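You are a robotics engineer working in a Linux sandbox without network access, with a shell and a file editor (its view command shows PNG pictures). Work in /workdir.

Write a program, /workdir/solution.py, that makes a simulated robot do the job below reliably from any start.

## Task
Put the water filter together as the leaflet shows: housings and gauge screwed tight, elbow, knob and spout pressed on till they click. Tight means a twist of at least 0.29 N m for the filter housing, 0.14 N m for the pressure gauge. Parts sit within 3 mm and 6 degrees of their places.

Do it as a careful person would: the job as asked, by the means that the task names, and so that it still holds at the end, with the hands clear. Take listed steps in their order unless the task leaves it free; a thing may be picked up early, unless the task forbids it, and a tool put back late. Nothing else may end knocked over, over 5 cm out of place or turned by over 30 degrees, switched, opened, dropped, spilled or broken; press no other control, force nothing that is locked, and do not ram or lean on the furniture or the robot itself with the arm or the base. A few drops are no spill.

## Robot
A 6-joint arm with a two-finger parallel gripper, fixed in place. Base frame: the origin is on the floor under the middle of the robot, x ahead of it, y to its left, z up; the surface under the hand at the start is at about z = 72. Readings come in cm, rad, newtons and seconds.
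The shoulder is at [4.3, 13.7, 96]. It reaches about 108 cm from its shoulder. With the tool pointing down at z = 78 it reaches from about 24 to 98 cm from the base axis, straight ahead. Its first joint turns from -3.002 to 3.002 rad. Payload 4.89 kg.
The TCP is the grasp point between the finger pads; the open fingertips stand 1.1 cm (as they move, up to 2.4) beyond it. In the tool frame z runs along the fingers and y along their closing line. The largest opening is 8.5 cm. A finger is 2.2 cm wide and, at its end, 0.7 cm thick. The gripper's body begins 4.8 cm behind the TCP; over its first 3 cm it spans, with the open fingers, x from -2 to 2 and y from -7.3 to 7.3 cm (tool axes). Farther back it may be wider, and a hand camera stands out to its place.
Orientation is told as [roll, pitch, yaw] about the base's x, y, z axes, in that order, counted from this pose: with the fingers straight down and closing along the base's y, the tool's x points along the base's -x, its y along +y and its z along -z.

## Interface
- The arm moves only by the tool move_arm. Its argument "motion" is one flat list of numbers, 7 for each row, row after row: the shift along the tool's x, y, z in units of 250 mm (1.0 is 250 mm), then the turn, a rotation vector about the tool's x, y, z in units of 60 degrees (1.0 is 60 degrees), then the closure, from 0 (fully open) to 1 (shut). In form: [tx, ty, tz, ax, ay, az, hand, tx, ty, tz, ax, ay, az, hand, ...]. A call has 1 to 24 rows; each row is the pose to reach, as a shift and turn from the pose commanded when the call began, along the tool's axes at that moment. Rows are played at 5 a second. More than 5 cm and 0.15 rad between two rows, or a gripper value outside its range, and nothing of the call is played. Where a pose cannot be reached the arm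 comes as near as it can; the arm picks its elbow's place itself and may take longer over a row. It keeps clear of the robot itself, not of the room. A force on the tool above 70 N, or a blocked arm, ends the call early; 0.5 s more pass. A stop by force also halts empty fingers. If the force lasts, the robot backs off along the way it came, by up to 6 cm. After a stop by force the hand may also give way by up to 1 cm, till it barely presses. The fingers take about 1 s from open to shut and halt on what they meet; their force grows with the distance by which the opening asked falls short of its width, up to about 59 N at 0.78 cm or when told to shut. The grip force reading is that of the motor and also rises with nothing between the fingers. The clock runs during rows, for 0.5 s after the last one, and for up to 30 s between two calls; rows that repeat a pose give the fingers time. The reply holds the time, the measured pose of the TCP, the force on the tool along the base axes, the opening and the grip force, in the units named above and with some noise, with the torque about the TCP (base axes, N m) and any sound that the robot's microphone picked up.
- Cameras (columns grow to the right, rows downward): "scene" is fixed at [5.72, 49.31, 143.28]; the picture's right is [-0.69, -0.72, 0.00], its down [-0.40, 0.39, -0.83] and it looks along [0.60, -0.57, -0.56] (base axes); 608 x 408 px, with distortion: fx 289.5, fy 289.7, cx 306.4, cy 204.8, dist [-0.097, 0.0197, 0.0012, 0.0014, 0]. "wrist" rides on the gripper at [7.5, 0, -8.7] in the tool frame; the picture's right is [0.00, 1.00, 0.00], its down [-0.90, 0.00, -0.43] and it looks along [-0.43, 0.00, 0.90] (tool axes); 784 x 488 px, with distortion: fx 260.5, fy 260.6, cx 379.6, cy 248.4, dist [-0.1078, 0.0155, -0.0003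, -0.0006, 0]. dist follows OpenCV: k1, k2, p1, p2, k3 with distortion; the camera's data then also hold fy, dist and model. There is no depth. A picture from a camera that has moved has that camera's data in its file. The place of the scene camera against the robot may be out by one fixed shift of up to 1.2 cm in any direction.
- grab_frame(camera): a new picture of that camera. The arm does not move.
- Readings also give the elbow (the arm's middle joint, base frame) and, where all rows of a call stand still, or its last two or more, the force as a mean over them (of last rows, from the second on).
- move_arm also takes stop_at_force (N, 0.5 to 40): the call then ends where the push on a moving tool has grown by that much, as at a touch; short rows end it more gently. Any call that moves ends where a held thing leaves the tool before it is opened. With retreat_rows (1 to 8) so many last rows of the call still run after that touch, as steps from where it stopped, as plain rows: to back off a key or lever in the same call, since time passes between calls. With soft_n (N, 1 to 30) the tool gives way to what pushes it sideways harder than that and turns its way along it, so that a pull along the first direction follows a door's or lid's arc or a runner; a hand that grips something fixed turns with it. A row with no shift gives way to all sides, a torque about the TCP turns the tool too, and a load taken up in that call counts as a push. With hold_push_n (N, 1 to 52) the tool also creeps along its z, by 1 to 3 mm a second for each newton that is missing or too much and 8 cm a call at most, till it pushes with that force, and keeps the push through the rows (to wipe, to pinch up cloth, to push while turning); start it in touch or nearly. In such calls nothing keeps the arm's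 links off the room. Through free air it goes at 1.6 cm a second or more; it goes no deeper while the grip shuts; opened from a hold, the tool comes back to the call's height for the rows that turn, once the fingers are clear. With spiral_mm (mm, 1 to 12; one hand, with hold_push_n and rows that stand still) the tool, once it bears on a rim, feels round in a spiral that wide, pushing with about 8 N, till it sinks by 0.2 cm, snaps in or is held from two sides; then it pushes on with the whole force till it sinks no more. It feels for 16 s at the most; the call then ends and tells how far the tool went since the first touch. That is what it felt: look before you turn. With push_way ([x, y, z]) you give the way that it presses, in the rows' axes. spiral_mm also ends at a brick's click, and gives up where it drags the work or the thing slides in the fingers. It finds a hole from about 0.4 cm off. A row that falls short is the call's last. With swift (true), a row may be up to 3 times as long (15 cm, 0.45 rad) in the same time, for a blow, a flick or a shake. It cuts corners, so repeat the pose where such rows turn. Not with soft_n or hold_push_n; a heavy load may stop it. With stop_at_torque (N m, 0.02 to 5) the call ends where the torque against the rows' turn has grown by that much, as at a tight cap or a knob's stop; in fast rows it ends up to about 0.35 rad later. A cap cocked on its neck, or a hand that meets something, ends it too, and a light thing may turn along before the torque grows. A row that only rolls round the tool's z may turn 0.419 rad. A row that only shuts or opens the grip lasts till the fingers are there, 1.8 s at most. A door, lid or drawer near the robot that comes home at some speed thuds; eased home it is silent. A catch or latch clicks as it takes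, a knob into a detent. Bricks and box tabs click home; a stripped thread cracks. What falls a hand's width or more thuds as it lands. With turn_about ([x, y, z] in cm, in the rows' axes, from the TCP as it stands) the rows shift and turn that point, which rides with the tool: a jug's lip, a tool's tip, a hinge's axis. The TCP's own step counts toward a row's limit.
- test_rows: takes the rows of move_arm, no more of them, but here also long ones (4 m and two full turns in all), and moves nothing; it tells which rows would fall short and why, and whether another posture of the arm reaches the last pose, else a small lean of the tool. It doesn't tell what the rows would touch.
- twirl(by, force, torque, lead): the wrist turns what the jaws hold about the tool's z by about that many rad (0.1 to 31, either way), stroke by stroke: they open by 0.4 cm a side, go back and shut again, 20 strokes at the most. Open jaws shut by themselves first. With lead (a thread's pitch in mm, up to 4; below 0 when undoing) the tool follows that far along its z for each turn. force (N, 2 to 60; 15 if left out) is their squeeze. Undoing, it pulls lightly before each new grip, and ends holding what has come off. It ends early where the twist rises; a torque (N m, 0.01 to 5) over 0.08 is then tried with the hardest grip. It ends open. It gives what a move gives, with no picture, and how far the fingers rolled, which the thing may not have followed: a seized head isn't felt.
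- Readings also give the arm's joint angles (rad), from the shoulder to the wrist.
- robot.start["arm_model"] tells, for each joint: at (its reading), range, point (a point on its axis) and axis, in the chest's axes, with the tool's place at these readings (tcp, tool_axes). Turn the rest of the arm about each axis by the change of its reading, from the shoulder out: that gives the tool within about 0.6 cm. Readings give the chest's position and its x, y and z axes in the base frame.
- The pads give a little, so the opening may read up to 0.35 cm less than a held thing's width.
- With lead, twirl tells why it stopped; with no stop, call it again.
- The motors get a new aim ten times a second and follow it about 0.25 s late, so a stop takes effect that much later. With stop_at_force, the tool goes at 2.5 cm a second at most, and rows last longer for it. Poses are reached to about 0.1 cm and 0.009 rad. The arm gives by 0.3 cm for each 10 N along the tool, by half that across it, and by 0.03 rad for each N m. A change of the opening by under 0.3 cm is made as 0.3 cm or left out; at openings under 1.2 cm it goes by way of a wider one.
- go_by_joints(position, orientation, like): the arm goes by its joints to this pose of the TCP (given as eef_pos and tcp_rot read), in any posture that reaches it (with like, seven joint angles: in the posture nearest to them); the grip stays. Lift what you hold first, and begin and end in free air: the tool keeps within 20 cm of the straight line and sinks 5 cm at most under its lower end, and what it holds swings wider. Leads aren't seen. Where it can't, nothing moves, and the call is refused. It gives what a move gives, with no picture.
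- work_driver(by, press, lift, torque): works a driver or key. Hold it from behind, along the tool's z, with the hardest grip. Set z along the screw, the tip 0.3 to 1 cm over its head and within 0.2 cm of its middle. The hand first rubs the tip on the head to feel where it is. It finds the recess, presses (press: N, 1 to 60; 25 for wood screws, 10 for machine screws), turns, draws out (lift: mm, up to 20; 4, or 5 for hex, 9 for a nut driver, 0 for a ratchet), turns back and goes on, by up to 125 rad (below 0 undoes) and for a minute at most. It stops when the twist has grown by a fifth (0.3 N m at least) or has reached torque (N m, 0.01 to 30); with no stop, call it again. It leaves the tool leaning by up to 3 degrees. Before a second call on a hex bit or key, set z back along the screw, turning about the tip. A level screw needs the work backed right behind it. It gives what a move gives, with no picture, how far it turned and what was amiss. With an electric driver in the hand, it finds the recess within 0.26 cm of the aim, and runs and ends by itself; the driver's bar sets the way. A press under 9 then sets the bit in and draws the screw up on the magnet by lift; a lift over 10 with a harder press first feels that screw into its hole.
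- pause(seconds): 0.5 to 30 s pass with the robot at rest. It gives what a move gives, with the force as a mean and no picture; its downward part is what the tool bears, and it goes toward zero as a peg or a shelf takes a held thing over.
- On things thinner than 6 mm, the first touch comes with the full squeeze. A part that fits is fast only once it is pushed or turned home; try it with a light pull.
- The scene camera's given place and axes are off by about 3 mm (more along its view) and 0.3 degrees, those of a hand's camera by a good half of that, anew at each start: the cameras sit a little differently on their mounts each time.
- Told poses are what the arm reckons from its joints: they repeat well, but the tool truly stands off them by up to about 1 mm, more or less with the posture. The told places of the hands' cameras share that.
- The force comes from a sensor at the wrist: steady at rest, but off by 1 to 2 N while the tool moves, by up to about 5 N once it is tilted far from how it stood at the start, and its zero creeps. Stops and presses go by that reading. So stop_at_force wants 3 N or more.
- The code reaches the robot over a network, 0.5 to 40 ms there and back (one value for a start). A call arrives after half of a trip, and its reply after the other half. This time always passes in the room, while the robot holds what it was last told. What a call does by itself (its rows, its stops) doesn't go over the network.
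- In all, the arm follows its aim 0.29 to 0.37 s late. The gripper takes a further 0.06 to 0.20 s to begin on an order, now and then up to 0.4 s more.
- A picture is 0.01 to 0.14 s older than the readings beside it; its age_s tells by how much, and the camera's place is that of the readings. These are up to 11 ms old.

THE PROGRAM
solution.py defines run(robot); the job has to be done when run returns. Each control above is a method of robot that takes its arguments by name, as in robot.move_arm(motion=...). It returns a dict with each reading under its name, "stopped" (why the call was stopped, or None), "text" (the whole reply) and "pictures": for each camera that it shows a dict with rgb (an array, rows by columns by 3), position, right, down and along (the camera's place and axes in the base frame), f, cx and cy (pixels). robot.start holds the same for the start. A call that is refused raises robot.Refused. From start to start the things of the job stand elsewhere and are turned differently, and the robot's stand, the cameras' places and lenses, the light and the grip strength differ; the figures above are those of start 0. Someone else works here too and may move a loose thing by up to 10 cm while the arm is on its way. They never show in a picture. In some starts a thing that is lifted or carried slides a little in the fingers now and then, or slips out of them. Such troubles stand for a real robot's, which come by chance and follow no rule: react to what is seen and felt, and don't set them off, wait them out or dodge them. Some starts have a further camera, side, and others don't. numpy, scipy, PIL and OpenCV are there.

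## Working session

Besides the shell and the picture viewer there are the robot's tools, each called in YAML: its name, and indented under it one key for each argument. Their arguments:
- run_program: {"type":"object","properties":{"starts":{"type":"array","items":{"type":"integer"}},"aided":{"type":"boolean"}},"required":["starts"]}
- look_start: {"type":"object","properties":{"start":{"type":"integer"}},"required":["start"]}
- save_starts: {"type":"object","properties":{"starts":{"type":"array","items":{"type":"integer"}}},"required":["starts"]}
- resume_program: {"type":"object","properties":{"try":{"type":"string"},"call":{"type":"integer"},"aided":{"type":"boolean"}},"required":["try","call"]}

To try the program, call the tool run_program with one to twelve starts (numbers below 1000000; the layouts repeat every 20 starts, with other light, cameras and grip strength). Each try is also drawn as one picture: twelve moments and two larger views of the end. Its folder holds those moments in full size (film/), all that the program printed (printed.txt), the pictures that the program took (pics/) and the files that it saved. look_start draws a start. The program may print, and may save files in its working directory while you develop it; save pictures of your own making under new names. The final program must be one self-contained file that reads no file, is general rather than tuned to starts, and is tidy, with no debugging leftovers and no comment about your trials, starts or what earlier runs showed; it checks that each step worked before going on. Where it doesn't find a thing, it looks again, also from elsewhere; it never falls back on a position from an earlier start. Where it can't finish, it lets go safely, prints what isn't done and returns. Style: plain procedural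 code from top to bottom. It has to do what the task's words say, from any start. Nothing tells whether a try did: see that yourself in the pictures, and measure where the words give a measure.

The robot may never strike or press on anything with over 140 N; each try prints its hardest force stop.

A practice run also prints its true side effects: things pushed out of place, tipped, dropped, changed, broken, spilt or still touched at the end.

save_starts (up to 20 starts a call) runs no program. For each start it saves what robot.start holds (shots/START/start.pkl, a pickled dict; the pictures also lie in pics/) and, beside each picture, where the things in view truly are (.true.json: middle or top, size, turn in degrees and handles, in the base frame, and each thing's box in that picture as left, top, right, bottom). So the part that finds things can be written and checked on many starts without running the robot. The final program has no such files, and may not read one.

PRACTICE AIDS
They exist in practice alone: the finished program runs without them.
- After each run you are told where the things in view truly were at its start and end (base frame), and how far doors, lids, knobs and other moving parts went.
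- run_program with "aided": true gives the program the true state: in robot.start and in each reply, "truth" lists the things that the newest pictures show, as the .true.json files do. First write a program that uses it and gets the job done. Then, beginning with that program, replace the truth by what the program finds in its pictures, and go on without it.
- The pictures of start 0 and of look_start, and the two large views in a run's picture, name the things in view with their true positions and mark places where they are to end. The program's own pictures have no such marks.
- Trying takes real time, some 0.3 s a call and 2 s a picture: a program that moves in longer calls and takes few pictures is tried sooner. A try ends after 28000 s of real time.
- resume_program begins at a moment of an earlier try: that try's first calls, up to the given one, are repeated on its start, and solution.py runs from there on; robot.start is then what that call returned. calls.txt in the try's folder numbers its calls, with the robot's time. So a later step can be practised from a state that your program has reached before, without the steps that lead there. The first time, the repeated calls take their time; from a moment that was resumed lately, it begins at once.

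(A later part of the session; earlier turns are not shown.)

```bash
cd /workdir && wc -l src/* && cat build.sh && cat src/d_find.py
```

```text
  202 src/a_geometry.py
   60 src/b_arm.py
  279 src/c_vision.py
  290 src/d_find.py
  176 src/e_move.py
  179 src/f_look.py
  245 src/g_grasp.py
  161 src/h_fit.py
  194 src/i_run.py
 1786 total
#!/bin/sh
cat /workdir/src/[a-z]_*.py > /workdir/sol.py
# ---------------------------------------------------------------- finding things

CELL = 0.4
UPRIGHT, FLIPPED, LYING = np.eye(4), turn(np.pi * X), turn(np.pi / 2 * X)
RESTS = {
    "seal": [UPRIGHT],
    "housing": [UPRIGHT, LYING],
    "gauge": [UPRIGHT, turn(55 * DEG * X), LYING, FLIPPED],
    "knob": [UPRIGHT, LYING],
    "elbow": [LYING, LYING.T, UPRIGHT, FLIPPED, turn(65 * DEG * Y)],
    "spout": [LYING, LYING.T],
    **{kind: [UPRIGHT, LYING] for kind in CARTRIDGES},
}
FINDING_ORDER = ["softener", "knob", "elbow", "housing", "carbon", "seal", "sediment", "gauge", "spout"]
KEYED = ("elbow", "spout")
LEAST_MERIT = {"spout": 0.6, "gauge": 0.85, "carbon": 0.9}
ROUND_AND_STANDING = ["knob", "gauge"] + CARTRIDGES
LIFTS = {"seal": (0.0, 0.6, 1.4, 3.5), "spout": (0.2, 0.9, 3.8)}
SPOUT_PIECES = [slice(0, 1), slice(1, 2), slice(2, 6), slice(6, None)]
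DARK, LIGHT = np.array([0, -1.0, 0]), np.array([0, 1.0, 0])
DIAL = [post(1.75, 3.38, 3.4)]
BORES = [post(0.7, 10.48, 10.5), post(0.7, 0.02, 0)]
CUES = {
    "seal": [(SHAPES["seal"], DARK)],
    "housing": [([post(2.7, 0, 12.8)], np.array([-3.5, 2.8, 0.7]))],
    "gauge": [(SHAPES["gauge"][:1], DARK), (DIAL, LIGHT)],
    "knob": [(SHAPES["knob"], np.array([0.3, -1, 0]))],
    "elbow": [(SHAPES["elbow"], np.array([-1.0, 0, 0.3]))],
    "spout": [(SHAPES["spout"], np.array([0.3, -2.2, 2.8]))],
    "sediment": [(SHAPES["sediment"], None), (BORES, DARK)],
    "carbon": [(SHAPES["carbon"], DARK)],
    "softener": [(SHAPES["softener"], np.array([0.25, 0, -1])), (BORES, DARK)],
}
PATCHES = {kind: [(solids, kind)] for kind, solids in SHAPES.items()}
PATCHES["gauge"] = [(SHAPES["gauge"][:1], "dark"), (DIAL, "pale")]

# Raised off the table, the chrome spout mirrors it and shows only by its streaks.
CUES["raised spout"], PATCHES["raised spout"] = [(SHAPES["spout"], None)], [(SHAPES["spout"], "edge")]


def guise(part):
    return "raised spout" if part.kind == "spout" and (part.pose[2, 2] > 0.9 or part is arm.held) else part.kind


def layer(low, high, height):
    return grid(np.arange(low[0], high[0], CELL), np.arange(low[1], high[1], CELL), [height])[:, :, 0]


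def stencil(solids, height, border=1.2):
    """A pattern that answers to the solids' cross-section standing out from what lies around it."""
    reach = (np.ceil((abs(outline_points(solids)[:, :2]).max() + border) / CELL) + 0.01) * CELL
    gap = distance(layer((-reach, -reach), (reach, reach), height), solids)
    inside, around = ramp(-gap, -0.15, 0.15), 1.0 * ((gap > 0.35) & (gap < border))
    return (inside / inside.sum() - around / around.sum()).astype(np.float32)


def respond(image, pattern):
    return cv2.filter2D(image, -1, pattern, borderType=cv2.BORDER_CONSTANT)


def best_cell(scores, points):
    index = np.unravel_index(scores.argmax(), scores.shape)
    return scores[index], points[index].copy()


def find_flat(cues, points):
    """Score and pose of a large thing that stands about square to the robot; a cue is an image, solids and a height."""
    best = []
    for yaw in np.arange(-14, 15, 2) * DEG:
        scores = sum(respond(image, stencil(placed(turn(yaw * Z), solids), height)) for image, solids, height in cues)
        score, (x, y, _) = best_cell(scores, points)
        best.append((score, shift(x, y) @ turn(yaw * Z)))
    return max(best, key=lambda item: item[0])


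def find_base(views):
    points, masks = layer((35, -45), (110, 45), BASE_TOP), [view.hand for view in views]
    image, _ = fuse(views, [np.clip(tones(view)[0], -0.6, 0.6) for view in views], masks, points)
    _, pose = find_flat([(image, BASE_BODY, BASE_TOP), (-0.7 * image, BASE_MARKS[:4], BASE_TOP)], points)
    return fit_base(pose, views, 1.0)[0]


def fit_base(pose, views, reach, calibrate=False):
    """Fits the base by its marks that are still bare and by the parts that cover the others."""
    covered = [step.kind for step in world.done]
    cues = [([mark for mark, kind in zip(BASE_MARKS, [*PORTS, *CARTRIDGES]) if kind not in covered], DARK)]
    cues += [(placed(step.home, solids), mix) for step in world.done if step.kind in PORTS
             for solids, mix in CUES[step.kind]]
    studs = placed(pose, [stud for stud, kind in zip(BASE_STUDS, PORTS) if kind not in covered])
    masks = [blind_mask(view, studs, 1) for view in views]
    return fit_shape(cues, pose, views, masks, [1, 1, 1e-4, 1e-5, 1e-5, 0.1], reach, calibrate=calibrate)


def contrast(views, inner, outer):
    """Colour steps between pairs of points, taken over the views that see both; the first tone keeps its sign."""
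    total = count = 0
    for view in views:
        a, b = project(view, inner), project(view, outer)
        free = (sample(view.hand, a, 1) == 0) & (sample(view.hand, b, 1) == 0)
        steps = np.stack([sample(tone, a) - sample(tone, b) for tone in tones(view)], -1)
        total = total + (np.clip(steps * (1, 4, 4), -0.5, 0.5) * free[..., None]).sum(-2)
        count = count + free.sum(-1)
    return total / (count[..., None] + 5)


def find_room(views):
    """The table stands in a corner of two walls, and the leaflet leans on the back one."""
    base_x, base_y = world.base[:2, 3]
    lefts = base_y + np.arange(28, 60, 0.25)
    edge = grid(base_x + np.arange(-30, 15), lefts, [TABLE])[:, :, 0].swapaxes(0, 1)
    corner = edge - TABLE_WIDTH * Y
    steps = contrast(views, edge - 0.5 * Y, edge + 0.5 * Y)[:, 0] + contrast(views, corner - 1.5 * Y, corner)[:, 0]
    left = lefts[steps.argmax()]

    slope = np.array([LEAFLET_LEAN, 0, LEAFLET_HEIGHT])
    feet = grid(base_x + np.arange(4, 20, 0.25), base_y + np.arange(-10, 20, 0.25), [TABLE])
    line = feet + np.linspace(0.03, 0.6, 14)[:, None] * slope
    steps = sum(contrast(views, line + side * (LEAFLET_WIDTH / 2 - 0.3) * Y,
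                         line + side * (LEAFLET_WIDTH / 2 + 0.3) * Y)[..., 0] for side in (-1, 1))
    foot, half = best_cell(steps, feet[:, :, 0])[1], LEAFLET_WIDTH / 2
    face = placed(turn(np.arctan2(LEAFLET_LEAN, LEAFLET_HEIGHT) * Y),
                  [block((-0.2, -half, 0), (0.5, half, np.linalg.norm(slope)))])
    world.leaflet = placed(shift(*foot), face + [block((0, -half, 0), (LEAFLET_DEPTH, half, 0.5))])
    back = foot[0] + LEAFLET_DEPTH
    world.low, world.high = np.array([back - TABLE_DEPTH, left - TABLE_WIDTH]), np.array([back, left])


def find_trays(views):
    """One tray lies on each side of the base; the right one has pegs."""
    points = layer(world.low - 3, world.high + 3, TABLE + 1.2)
    masks = [blind_mask(view, world.leaflet + base_solids()) for view in views]
    beige, edges = (fuse(views, [likeness(view, kind) for view in views], masks, points)[0] for kind in ("tray", "edge"))
    world.trays = []
    for side, extras in ((1, []), (-1, TRAY_PEGS)):
        on_side = (side * (points[..., 1] - world.base[1, 3]) > 0) & (points[..., 1] > world.low[1] + 1)
        cues = [(beige * on_side, TRAY[:1], TABLE + 0.3), (2 * edges * on_side, TRAY[1:], TABLE + 1.2)]
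        score, pose = find_flat(cues, points)
        if score > 0.4:
            world.trays.append(placed(pose, TRAY + extras))


def resting(kind, rest, yaw):
    """Pose of a part that rests this way at height zero, with its middle over the origin."""
    pose = turn(yaw * Z) @ rest @ shift(*-middle(kind))
    return shift(z=-lowest_point(kind, pose)) @ pose


@lru_cache(maxsize=None)
def stencils(kind, rest_index):
    """For each turn of a resting part: its pose and patterns, each with a height and a look, that must all answer."""
    rest = RESTS[kind][rest_index]
    round_from_above = kind not in KEYED and abs(rest[2, 2]) > 0.9
    full = 2 * np.pi if kind in KEYED + ("gauge",) else np.pi
    found = []
    for yaw in [0.0] if round_from_above else np.arange(0, full, (6 if kind in ("spout", "housing") else 12) * DEG):
        pose = resting(kind, rest, yaw)
        solids = placed(pose, SHAPES[kind])
        top, level = outline_points(solids)[:, 2].max(), solids[0][0][2, 3]
        if kind == "spout":
            pieces = [(solids[cut], 0.5 if top < 8 else solids[cut][0][0][2, 3], kind) for cut in SPOUT_PIECES]
        elif kind == "gauge" and rest_index == 0:
            pieces = [(placed(pose, DIAL), 3.39, "white"), (solids, level, "gauge")]
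        elif kind == "gauge":
            pieces = [(solids[:1], level, "gauge"), (solids[1:], solids[1][0][2, 3], "brass")]
        else:
            pieces = [(solids, height, kind) for height in (top * np.array([0.15, 0.45, 0.75, 0.97]) if top > 8 else [level])]
        found.append((pose, [(round(height, 1), look, stencil(piece, height)) for piece, height, look in pieces]))
    return found


def floor_under(points):
    """Height of the table, of a tray's floor or of the base below each point."""
    level = points * (1, 1, 0) + (TABLE + 0.3) * Z
    on_tray, on_base = (distance(level, solids) < -0.25 for solids in ([tray[0] for tray in world.trays], base_solids()[:1]))
    return np.where(on_base, BASE_TOP, TABLE + 0.6 * on_tray)


def proposals(kind, views, masks, low, high):
    """The likeliest poses of a part of that kind within the bounds, a few for each way it can rest."""
    points = layer(low - 8, high + 8, TABLE)
    floor = floor_under(points)
    within = ((points[..., :2] >= low) & (points[..., :2] <= high)).all(-1) & (distance(points, world.leaflet) > 1)
    slices, found = {}, []
    for rest_index, lift in product(range(len(RESTS[kind])), LIFTS.get(kind, (0.3, 3.5))):
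        allowed = within & ((floor == BASE_TOP) == (lift > 3))
        for pose, patterns in stencils(kind, rest_index) if allowed.any() else []:
            scores = 0
            for height, look, pattern in patterns:
                if (lift + height, look) not in slices:
                    images = [likeness(view, look) for view in views]
                    slices[lift + height, look] = fuse(views, images, masks, points + (lift + height) * Z)[0]
                scores = scores + np.sqrt(np.maximum(respond(slices[lift + height, look], pattern), 0)) / len(patterns)
            scores = scores ** 2 * allowed
            for _ in range(2):
                score, place = best_cell(scores, points)
                scores[np.linalg.norm(points - place, axis=-1) < 4] = 0
                place[2] = TABLE + lift if kind in LIFTS else floor_under(place)
                found.append((score, rest_index, shift(*place) @ pose))
    found.sort(key=lambda item: -item[0])
    kept = []
    for score, rest_index, pose in found:
        rivals = [other for _, index, other in kept if index == rest_index]
        if score > max(0.4 * found[0][0], 0.05) and len(rivals) < 3 and not any(
                abs(pose - other)[:3, :3].max() < 0.5 and abs(pose - other)[:3, 3].max() < 3 for other in rivals):
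            kept.append((score, rest_index, pose))
    return [(score, pose) for score, _, pose in kept]


def hiding(view, targets, solids):
    """Those of the solids that stand between the camera and the target points."""
    eye = camera_pose(view)[:3, 3]
    sight = targets + np.arange(1.5, 25, 0.7)[:, None, None] * unit(eye - targets)
    return [solid for solid in solids if distance(sight, [solid]).min() < 0.2]


def masks_for(part, views, others):
    targets = outline_points(solids_of([part]))
    targets = targets[::len(targets) // 24 + 1]
    return [blind_mask(view, hiding(view, targets, others)) for view in views]


def fit_resting(part, views, others, reach):
    """Fits a part that rests somewhere and rates how well it explains the pictures."""
    masks = masks_for(part, views, others)
    level = abs(part.pose[2, 2]) > 0.99 and part.kind != "spout"
    height, tilt = (0.3, 0.05) if part.kind == "seal" or not level else (0.04, 0.003)
    part.pose, part.support = fit_shape(CUES[guise(part)], part.pose, views, masks, [2, 2, height, tilt, tilt, 0.3], reach)
    part.score = agreement(PATCHES[guise(part)], part.pose, views, masks)
    return part.support + part.score


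def tint_evidence(housing, views, masks):
    """Above zero if the housing's mouth is at the end where its pose has it: the open end is the less tinted."""
    redness = []
    for height in (0.0, 12.9):
        values = []
        for view, mask in zip(views, masks):
            points = apply(housing.pose, circle(12) * 1.2 + height * Z)
            if abs(unit(camera_pose(view)[:3, 3] - points[0]) @ housing.pose[:3, 2]) > 0.25:
                pixels = project(view, points)
                values += list(sample(tones(view)[1], pixels)[sample(mask, pixels, 1) == 0])
        if len(values) < 5:
            return 0.0
        redness.append(np.median(values))
    return redness[0] - redness[1]


def hole_evidence(knob, views, masks):
    """Above zero if the knob's mouth is at the end where its pose has it: the open end is dark in the middle."""
    evidence = 0.0
    for (view, mask), (height, side) in product(zip(views, masks), ((0.0, -1), (2.2, 1))):
        facing = side * unit(camera_pose(view)[:3, 3] - apply(knob.pose, height * Z)) @ knob.pose[:3, 2]
        rings = [project(view, apply(knob.pose, circle(12) * radius + height * Z)) for radius in (0.25, 0.95)]
        if facing > 0.25 and not sample(mask, rings[1], 1).any():
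            inner, outer = (np.median(sample(colours(view)[0], ring)) for ring in rings)
            evidence += side * facing * (max(inner / outer, 0.7) - 0.9)
    return evidence


MOUTH_EVIDENCE = {"housing": tint_evidence, "knob": hole_evidence}


def borders():
    """The table's open edges and its joints with the walls."""
    (front, right), (back, left) = world.low, world.high
    rim = [(front, right, TABLE), (front, left, TABLE), (back, left, TABLE), (back, right, TABLE)]
    return tube(rim[:3], 3.5) + tube(rim[2:] + rim[:1], 0.7)


def find_part(kind, views, others, low, high, hints=()):
    """The best part of that kind within the bounds that is none of the others, or None.

    The base, with its marks and shiny studs, is searched only if the part is nowhere else.
    """
    fixed = world.leaflet + base_solids()[1:] + solids_of(others + fitted())
    clutter = borders() if kind == "spout" else []
    for blind in (base_solids()[:1], placed(world.base, BASE_MARKS)):
        masks = [blind_mask(view, fixed + blind, 3) | blind_mask(view, clutter, 1) for view in views]
        found = proposals(kind, views, masks, np.maximum(low, world.low + (7, 1)), np.minimum(high, world.high - 1))
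        parts = []
        for score, pose in found + [(max([0.3] + [score for score, _ in found]), hint) for hint in hints]:
            part = SimpleNamespace(kind=kind, pose=pose)
            part.merit = score + fit_resting(part, views, fixed + base_solids()[:1], 1.5 if kind == "housing" else 0.8)
            part.merit -= 0.2 * (kind in ROUND_AND_STANDING and part.pose[2, 2] < 0.95)
            parts += [part] if part.merit > LEAST_MERIT.get(kind, 1.0) else []
        if parts:
            return max(parts, key=lambda part: part.merit)
    return None
```

```bash
cd /workdir && cat src/a_geometry.py src/c_vision.py
```

```text
"""Puts the water filter together. Lengths are in cm, angles in rad, poses are 4 x 4 matrices."""
from functools import lru_cache
from itertools import product
from types import SimpleNamespace

import cv2
import numpy as np
from scipy.ndimage import gaussian_filter1d, map_coordinates
from scipy.spatial.transform import Rotation

# ---------------------------------------------------------------- geometry

X, Y, Z = np.eye(3)
DEG = np.pi / 180
YAWS = np.arange(24) * 15 * DEG


def shift(x=0.0, y=0.0, z=0.0):
    pose = np.eye(4)
    pose[:3, 3] = x, y, z
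    return pose


def turn(vector):
    pose = np.eye(4)
    pose[:3, :3] = Rotation.from_rotvec(vector).as_matrix()
    return pose


def about(point, vector):
    return shift(*point) @ turn(vector) @ shift(*-np.asarray(point))


def apply(pose, points):
    return np.asarray(points) @ pose[:3, :3].T + pose[:3, 3]


def unit(vectors):
    return vectors / np.maximum(np.linalg.norm(vectors, axis=-1, keepdims=True), 1e-9)


def wrap(angle):
    return (angle + np.pi) % (2 * np.pi) - np.pi


def ramp(value, low, high):
    return np.clip((value - low) / (high - low), 0, 1)


def heading(pose):
    return np.arctan2(pose[1, 0], pose[0, 0])


def grid(*axes):
    return np.stack(np.meshgrid(*axes, indexing="ij"), -1).astype(float)


def circle(count):
    angles = np.arange(count) * 2 * np.pi / count
    return np.c_[np.cos(angles), np.sin(angles), np.zeros(count)]


# A solid is a pose and half sizes: (radius, half length) for a rod, three of them for a block.

def rod(start, end, radius):
    start, end = np.array(start, float), np.array(end, float)
    pose = shift(*(start + end) / 2)
    pose[:3, :3] = Rotation.align_vectors([unit(end - start)], [Z])[0].as_matrix()
    return pose, np.array([radius, np.linalg.norm(end - start) / 2])


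def post(radius, foot, top, x=0.0, y=0.0):
    return rod((x, y, foot), (x, y, top), radius)


def block(low, high):
    low, high = np.array(low, float), np.array(high, float)
    return shift(*(low + high) / 2), (high - low) / 2


def tube(points, radius):
    return [rod(a, b, radius) for a, b in zip(points, points[1:])]


def placed(pose, solids):
    return [(pose @ own, half) for own, half in solids]


def distance(points, solids, limit=12.0):
    """Signed distance from each point to the nearest solid, up to the limit."""
    nearest = np.full(points.shape[:-1], limit)
    low, high = points.reshape(-1, 3).min(0), points.reshape(-1, 3).max(0)
    for pose, half in solids:
        if np.linalg.norm(pose[:3, 3] - pose[:3, 3].clip(low, high)) > np.linalg.norm(half) + limit:
            continue
        x, y, z = np.moveaxis(abs((points - pose[:3, 3]) @ pose[:3, :3]), -1, 0)
        over = [np.hypot(x, y) - half[0]] if len(half) == 2 else [x - half[0], y - half[1]]
        over.append(z - half[-1])
        outside = np.sqrt(sum(np.maximum(gap, 0) ** 2 for gap in over))
        nearest = np.minimum(nearest, outside + np.minimum(np.maximum.reduce(over), 0))
    return nearest


def corners(solid, count=16):
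    pose, half = solid
    if len(half) == 3:
        return apply(pose, np.array(list(product((-1, 0, 1), repeat=3))) * half)
    return apply(pose, np.vstack([circle(count) * half[0] + end * half[1] * Z for end in (-1, 0, 1)]))


def outline_points(solids):
    return np.vstack([corners(solid) for solid in solids])


# ---------------------------------------------------------------- the things

TABLE = 72.0
TABLE_WIDTH, TABLE_DEPTH = 96.3, 79.0
LEAFLET_WIDTH, LEAFLET_DEPTH, LEAFLET_HEIGHT, LEAFLET_LEAN = 42.0, 19.3, 26.5, 15.0

# The base and the trays are described with x to the back, y to the left and true heights.
NECKS = [(2.7, 8.8), (2.7, 0.0), (2.7, -8.8)]
PORTS = {"elbow": (-4.5, 11.2), "gauge": (-4.5, 4.4), "knob": (-4.5, -4.4), "spout": (-4.5, -11.2)}
BASE_TOP, NECK_TOP, SPIGOT_TOP, FLANGE_TOP, STUD_TOP = 75.5, 77.0, 78.8, 75.8, 76.9
BASE_BODY = [block((-7, -14, TABLE), (7, 14, BASE_TOP))]
BASE_STUDS = [post(0.5, BASE_TOP, STUD_TOP, *port) for port in PORTS.values()]
BASE_NECKS = [post(radius, BASE_TOP, top, *neck) for neck in NECKS
              for radius, top in ((2.25, NECK_TOP), (0.6, SPIGOT_TOP))]
BASE_MARKS = ([post(1.09, BASE_TOP - 0.02, BASE_TOP + 0.05, *port) for port in PORTS.values()]
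              + [post(0.278, SPIGOT_TOP, SPIGOT_TOP + 0.02, *neck) for neck in NECKS])
TRAY = [block((-15, -11.5, TABLE), (15, 11.5, 72.6))]
TRAY += [block((x - 0.4, -11.5, TABLE), (x + 0.4, 11.5, 73.5)) for x in (-14.6, 14.6)]
TRAY += [block((-15, y - 0.4, TABLE), (15, y + 0.4, 73.5)) for y in (-11.1, 11.1)]
TRAY_PEGS = [post(0.5, TABLE, 73.9, x, y) for x, y in ((-1.3, 5.4), (-1.3, -7.6), (-8.3, 5.4))]

# A part has its origin in the middle of its mouth, z along its axis and x toward its outlet.
HOOK = [np.array([2.75 - 2.75 * np.cos(a), 0, 10.5 + 2.75 * np.sin(a)]) for a in np.linspace(0, np.pi, 9)]
RING = [point * 2.65 + 0.25 * Z for point in circle(16)]
CARTRIDGES = ["sediment", "carbon", "softener"]
PRESSED = ["knob", "elbow", "spout"]
SHAPES = {
    "seal": tube(RING + RING[:1], 0.25),
    "housing": [post(2.8, 0, 12.9)],
    "gauge": [post(2.0, 1.4, 3.4), post(0.85, 0, 1.4)],
    "knob": [post(1.5, 0, 2.2)],
    "elbow": [post(1.0, 0, 3.2), rod((0, 0, 2.4), (2.0, 0, 2.4), 0.75)],
    "spout": [post(1.1, 0, 2.6)] + tube([2.6 * Z] + HOOK + [HOOK[-1] - 0.8 * Z], 0.5),
    **{kind: [post(1.95, 0, 10.5)] for kind in CARTRIDGES},
}


def step_of(kind, place, height, yaw=0.0):
    return SimpleNamespace(kind=kind, place=place, home=shift(*place, height) @ turn(yaw * Z))


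# The leaflet's steps in their order, each with the pose on the base where the part ends.
STEPS = [step_of("seal", neck, BASE_TOP) for neck in NECKS]
STEPS += [step_of(kind, neck, 77.05) for kind, neck in zip(CARTRIDGES, NECKS)]
STEPS += [step_of("housing", neck, 76.0) for neck in NECKS]
STEPS += [step_of(kind, PORTS[kind], FLANGE_TOP, yaw)
          for kind, yaw in (("gauge", 0), ("knob", 0), ("elbow", np.pi / 2), ("spout", np.pi))]

# Heights of a part's mouth: where it first meets the base or what is on it, and where it comes to rest by itself.
ENTRY = {"housing": 87.6, **dict.fromkeys(["seal"] + CARTRIDGES, SPIGOT_TOP), **dict.fromkeys(PORTS, STUD_TOP)}
LANDING = {"seal": 77.1, "housing": 76.9, "gauge": 76.5, **dict.fromkeys(PRESSED, 75.9),
           **dict.fromkeys(CARTRIDGES, 77.05)}
PARKED_LEAN = turn(5 * DEG * Y)

# What the program knows of the arm and of the room at this moment.
arm = SimpleNamespace()
world = SimpleNamespace()


def solids_of(parts):
    return [solid for part in parts for solid in placed(part.pose, SHAPES[part.kind])]


def middle(kind):
    points = outline_points(SHAPES[kind])
    return (points.min(0) + points.max(0)) / 2


def lowest_point(kind, pose):
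    return outline_points(placed(pose, SHAPES[kind]))[:, 2].min()


def centre(part):
    return apply(part.pose, middle(part.kind))


def base_solids():
    return placed(world.base, BASE_BODY + BASE_NECKS + BASE_STUDS)


def seat_pose(step, height, yaw=0.0):
    return world.base @ shift(z=height - step.home[2, 3]) @ step.home @ turn(yaw * Z)


def fitted():
    return [SimpleNamespace(kind=step.kind, pose=world.base @ step.home) for step in world.done]


# ---------------------------------------------------------------- pictures

def told_pose(camera):
    pose = shift(*camera["position"])
    pose[:3, :3] = Rotation.from_matrix(np.transpose([camera["right"], camera["down"], camera["along"]])).as_matrix()
    return pose


def make_view(camera, tool, opening):
    """A picture with its camera, and with a mask of the pixels that show the hand."""
    lens = np.array([[camera["f"], 0, camera["cx"]], [0, camera["fy"], camera["cy"]], [0, 0, 1]])
    view = SimpleNamespace(told=told_pose(camera), tool=tool, rgb=np.array(camera["rgb"]), lens=lens,
                           dist=np.array(camera["dist"]), tones=None, looks={})
    rows, columns = view.rgb.shape[:2]
    pixels = grid(np.arange(1.5, rows, 4), np.arange(1.5, columns, 4))[..., ::-1]
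    flat = cv2.undistortPointsIter(pixels.reshape(-1, 1, 2), lens, view.dist, None, None, (3, 30, 1e-6))[:, 0]
    rays = unit(np.c_[flat, np.ones(len(flat))])
    spheres = hand_spheres(round(opening, 1))
    spheres = spheres[(spheres[:, 0] < 3) & (spheres[:, 2] > -11)]
    places = apply(np.linalg.inv(camera_pose(view)) @ tool, spheres[:, :3])
    along = rays @ places.T
    margin = np.where(spheres[:, 3] > 0.8, 0.55, 0.25)
    covered = ((along > 0) & ((places ** 2).sum(1) - along ** 2 < (spheres[:, 3] + margin) ** 2)).any(1)
    view.hand = cv2.resize(covered.reshape(pixels.shape[:2]).astype(np.uint8), (columns, rows))
    view.hand[:3] = view.hand[-3:] = view.hand[:, :3] = view.hand[:, -3:] = 1
    return view


def camera_pose(view):
    return view.told @ world.mount


def pixels_of(view, local):
    """Pixels of points given in the camera's frame; far outside the picture for those out of its field."""
    depth = np.maximum(local[..., 2], 1e-3)
    x, y = local[..., 0] / depth, local[..., 1] / depth
    k1, k2, p1, p2, k3 = view.dist
    square = x * x + y * y
    scale = 1 + square * (k1 + square * (k2 + square * k3))
    bent = np.stack([x * scale + 2 * p1 * x * y + p2 * (square + 2 * x * x),
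                     y * scale + p1 * (square + 2 * y * y) + 2 * p2 * x * y], -1)
    bent = np.where(square[..., None] < 5, bent, 2 * unit(np.stack([x, y], -1)))
    return bent * np.diag(view.lens)[:2] + view.lens[:2, 2]


def project(view, points):
    return pixels_of(view, apply(np.linalg.inv(camera_pose(view)), points))


def sample(image, pixels, outside=0.0):
    return map_coordinates(image, [pixels[..., 1], pixels[..., 0]], output=np.float32, order=1, cval=outside)


def seen_values(view, image, points):
    pixels = project(view, points)
    return sample(image, pixels)[sample(view.hand, pixels, 1) == 0]


def channels(view):
    return np.moveaxis(cv2.GaussianBlur(view.rgb.astype(np.float32), (0, 0), 0.6) + 8, -1, 0)


def raw_tones(view):
    """Log brightness, redness and blueness of each pixel."""
    red, green, blue = np.log(channels(view))
    return (red + green + blue) / 3, red - green, blue - green


def learn_colour_cast(views):
    """The bare front of the table serves as the grey card."""
    points = grid(np.arange(37, 50), np.arange(-30, 30), [TABLE])
    world.cast = [np.median(np.concatenate([seen_values(view, raw_tones(view)[i], points) for view in views]))
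                  for i in (1, 2)]


def tones(view):
    """The raw tones against those of the table."""
    if view.tones is None:
        light, red, blue = raw_tones(view)
        level = np.percentile(seen_values(view, light, grid(np.arange(35, 100), np.arange(-45, 45), [TABLE])), 45)
        view.tones = [light - level] + [cv2.GaussianBlur(tone - cast, (0, 0), 0.8)
                                        for tone, cast in zip((red, blue), world.cast)]
        view.colours = channels(view) / np.exp(level + np.insert(world.cast, 1, 0)).astype(np.float32)[:, None, None]
    return view.tones


def colours(view):
    """Red, green and blue, scaled so that the table is about 1 in each."""
    tones(view)
    return view.colours


def surroundings(light, size=31):
    small = cv2.resize(np.clip(128 + 80 * light, 0, 255).astype(np.uint8), None, fx=0.25, fy=0.25)
    return (cv2.resize(cv2.medianBlur(small, size), light.shape[::-1]).astype(np.float32) - 128) / 80


def likeness(view, kind):
    """How much each pixel looks like a thing of that kind, from 0 to 1. The view keeps the last few of these."""
    if kind not in view.looks:
        light, red, blue = tones(view)
        plain = 1 - ramp(np.hypot(red, blue), 0.2, 0.35)
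        shade = 0.7 * np.clip(surroundings(light * (1 - view.hand)), -0.7, 0)
        dark = ramp(shade - light, 0.4, 0.85) * plain
        white = ramp(light - surroundings(light), 0.0, 0.25) * ramp(blue - red, -0.12, -0.04) * ramp(red, -0.1, -0.05)
        if kind == "knob":
            image = ramp(red + 0.7 * blue, 0.25, 0.6)
        elif kind in ("softener", "brass"):
            image = ramp(-blue - 0.5 * red, 0.25, 0.55)
        elif kind == "elbow":
            image = ramp(blue - red, 0.35, 0.75)
        elif kind == "housing":
            image = ramp(-red, 0.015, 0.085) * (1 - ramp(blue - red, 0.45, 0.7))
        elif kind == "tray":
            image = ramp(red - blue + 0.2 * light, -0.05, 0.2) * plain
        elif kind in ("seal", "carbon", "dark"):
            image = dark
        elif kind == "pale":
            image = (1 - dark) * plain
        elif kind in ("sediment", "white"):
            image = white
        elif kind == "gauge":
            image = np.maximum(dark, white)
        elif kind == "spout":
            sheen = light + 3.5 * blue
            image = ramp(sheen - surroundings(sheen, 9), -0.03, 0.22)
        else:
            smooth = cv2.GaussianBlur(light, (0, 0), 0.7)
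            slope = np.hypot(*np.gradient(smooth))
            image = ramp(cv2.GaussianBlur(slope, (0, 0), 1.2), 0.008, 0.05)
        view.looks = {**dict(list(view.looks.items())[-3:]), kind: image.astype(np.float32)}
    return view.looks[kind]


def blind_mask(view, solids, margin=2):
    """Pixels that show the hand or one of these solids."""
    mask = np.zeros_like(view.hand)
    for solid in solids:
        cv2.fillConvexPoly(mask, cv2.convexHull(project(view, corners(solid)).round().astype(np.int32)), 1)
    return cv2.dilate(mask, np.ones((2 * margin + 1,) * 2, np.uint8)) | view.hand


def fuse(views, images, masks, points, doubt=0.3):
    """Mean of what the views show at these points in space, and how many views see each of them."""
    total = count = 0
    for view, image, mask in zip(views, images, masks):
        pixels = project(view, points).astype(np.float32)
        free = 1.0 - cv2.remap(mask, pixels, None, cv2.INTER_NEAREST, borderValue=1)
        total = total + free * cv2.remap(image, pixels, None, cv2.INTER_LINEAR)
        count = count + free
    return (total / (count + doubt)).astype(np.float32), count


# ---------------------------------------------------------------- fitting shapes to edges

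def silhouette(solids, eye):
    """Points on the outlines of rods as seen from the eye: places, tangents and the middles of their rods."""
    found = []
    for pose, (radius, half) in solids:
        x, y, z = apply(np.linalg.inv(pose), eye)
        if radius < 0.55 and half > 0.1:
            rims = np.zeros((0, 3))
        else:
            rims = circle(int(12 + 10 * radius))
        for end in (-1, 1):
            edge = rims[(rims @ (x, y, 0) > radius) != (end * z > half)]
            found.append((pose, edge * radius + end * half * Z, np.cross(Z, edge)))
        if np.hypot(x, y) > radius:
            count = int(half / 0.25) + 1
            heights = (np.arange(count) + 0.5) * 2 * half / count - half
            for angle in np.arctan2(y, x) + np.array([-1, 1]) * np.arccos(radius / np.hypot(x, y)):
                side = radius * np.array([np.cos(angle), np.sin(angle), 0])
                found.append((pose, side + heights[:, None] * Z, np.tile(Z, (count, 1))))
    return (np.vstack([apply(pose, points) for pose, points, _ in found]),
            np.vstack([tangents @ pose[:3, :3].T for pose, _, tangents in found]),
            np.vstack([np.tile(pose[:3, 3], (len(points), 1)) for pose, points, _ in found]))


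def outer_edge(view, solids, mask):
    """The stretches of the solids' outline that stand against the background: places, pixels and normals."""
    points, tangents, middles = silhouette(solids, camera_pose(view)[:3, 3])
    pixels = project(view, points)
    normals = unit(project(view, points + 0.01 * tangents) - pixels)[:, ::-1] * (1, -1)
    normals *= np.sign(((pixels - project(view, middles)) * normals).sum(1))[:, None]
    keep = (sample(mask, pixels, 1) == 0) & (sample(mask, pixels + 2 * normals, 1) == 0)
    if len(solids) > 1:
        own = np.zeros_like(mask)
        for solid in solids:
            hull = cv2.convexHull((project(view, corners(solid)) * 16).astype(np.int32))
            cv2.fillConvexPoly(own, hull, 1, shift=4)
        keep &= sample(own, pixels + 2.5 * normals) < 0.5
    return points[keep], pixels[keep], normals[keep]


def find_edges(view, mix, pixels, normals, reach):
    """Offset in pixels to the best edge within reach along each normal, and its weight.

    mix weighs red, green and blue into what falls off outward at the edge; None takes any contrast.
    """
    steps, spacing = np.linspace(-reach - 2, reach + 2, 41, retstep=True)
    line = pixels[:, None] + steps[None, :, None] * normals[:, None]
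    slopes = np.stack([gaussian_filter1d(sample(colour, line), 0.8 / spacing, order=1) / spacing
                       for colour in colours(view)], -1)
    strength = np.linalg.norm(slopes, axis=-1) if mix is None else -slopes @ mix
    rated = np.sqrt(np.maximum(strength, 0)) * (1 - 0.5 * (steps / reach) ** 2)
    best = np.where(abs(steps) <= reach, rated, -9).argmax(1)
    before, peak, after = (strength[np.arange(len(best)), best + i] for i in (-1, 0, 1))
    between = np.clip(0.5 * (before - after) / np.minimum(before - 2 * peak + after, -1e-6), -2, 2)
    return steps[best] + between * spacing, ramp(peak, 0.012, 0.06)


def faces(view, solid):
    """Whether the solid shows; a thin disc is a mark that shows only from its front."""
    pose, half = solid
    return half[-1] > 0.1 or unit(camera_pose(view)[:3, 3] - pose[:3, 3]) @ pose[:3, 2] > 0.25


def fit_shape(cues, pose, views, masks, spread, reach, axes=np.eye(3), calibrate=False):
    """Moves the pose till the outlines lie on edges in all views; returns it and the share of them borne out.

    A cue is a list of solids and the colour mix of their edge. spread tells how far the pose may be off:
    three shifts and three turns, in the given axes. With calibrate the camera's seat is corrected as well.
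    """
    own_pivot = outline_points(cues[0][0]).mean(0)
    stiffness = 1 / np.r_[spread, [0.5, 0.5, 0.5, 0.005, 0.005, 0.005] if calibrate else [1e-6] * 6] ** 2
    moved, support = np.zeros(12), 0.0
    for share in (1, 1, 0.6, 0.4, 0.2, 0, 0):
        pivot, found = apply(pose, own_pivot), []
        for (view, mask), (solids, mix) in product(zip(views, masks), cues):
            solids = [solid for solid in placed(pose, solids) if faces(view, solid)]
            points, pixels, normals = outer_edge(view, solids, mask) if solids else ([], [], [])
            if len(points) < 5:
                continue
            to_camera = np.linalg.inv(camera_pose(view))
            local = apply(to_camera, points)
            scale = view.lens[0, 0] / np.linalg.norm(local, axis=1).mean()
            span = max(share * reach * scale, 1.5 + 0.05 * scale)
            miss, weight = find_edges(view, mix, pixels, normals, span)
            pull = np.stack([((pixels_of(view, local + 0.01 * axis) - pixels) * normals).sum(1) * 100
                             for axis in (X, Y, Z)], 1)
            true_pull = pull @ to_camera[:3, :3]
            rows = np.c_[true_pull @ axes, np.cross(points - pivot, true_pull) @ axes, -pull, -np.cross(local, pull)]
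            hits = weight * np.exp(-0.5 * (miss / (0.4 + 0.04 * scale)) ** 2)
            found.append((rows / span, miss / span, weight, hits))
        if not found:
            return pose, 0.0
        rows, misses, weights, hits = (np.concatenate(item) for item in zip(*found))
        step = np.zeros(12)
        for width in (1, 0.5, 0.3, 0.3):
            trust = weights / (1 + ((misses - rows @ step) / width) ** 2) * (8 if calibrate else 400 / (len(rows) + 50))
            step = np.linalg.solve((rows.T * trust) @ rows + np.diag(stiffness),
                                   (rows.T * trust) @ misses - stiffness * moved)
        moved += step
        pose = shift(*axes @ step[:3]) @ about(pivot, axes @ step[3:6]) @ pose
        if calibrate:
            world.mount = world.mount @ shift(*step[6:9]) @ turn(step[9:])
        support = hits.sum() / (len(hits) + 10)
    return pose, support


def agreement(patches, pose, views, masks):
    """How well the first patch stands out in its look from what is around it; those on top of it must match too."""
    inside, around = [[] for _ in patches], []
    for view, mask in zip(views, masks):
        labels = np.zeros_like(mask)
        for label, (solids, _) in enumerate(patches, 1):
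            for solid in placed(pose, solids):
                if faces(view, solid):
                    hull = cv2.convexHull((project(view, corners(solid)) * 16).astype(np.int32))
                    cv2.fillConvexPoly(labels, hull, label, shift=4)
        band = cv2.dilate(labels, np.ones((9, 9), np.uint8)) & ~cv2.dilate(labels, np.ones((3, 3), np.uint8))
        around.append(likeness(view, patches[0][1])[(band > 0) & (labels == 0) & (mask == 0)])
        for label, (_, look) in enumerate(patches, 1):
            inside[label - 1].append(likeness(view, look)[(labels == label) & (mask == 0)])
    around, first, *on_top = (np.concatenate(values) for values in [around] + inside)
    match = np.prod([(values.sum() + 30) / (len(values) + 30) for values in on_top])
    return match * first.sum() / (len(first) + 30) - around.sum() / (len(around) + 30)
```

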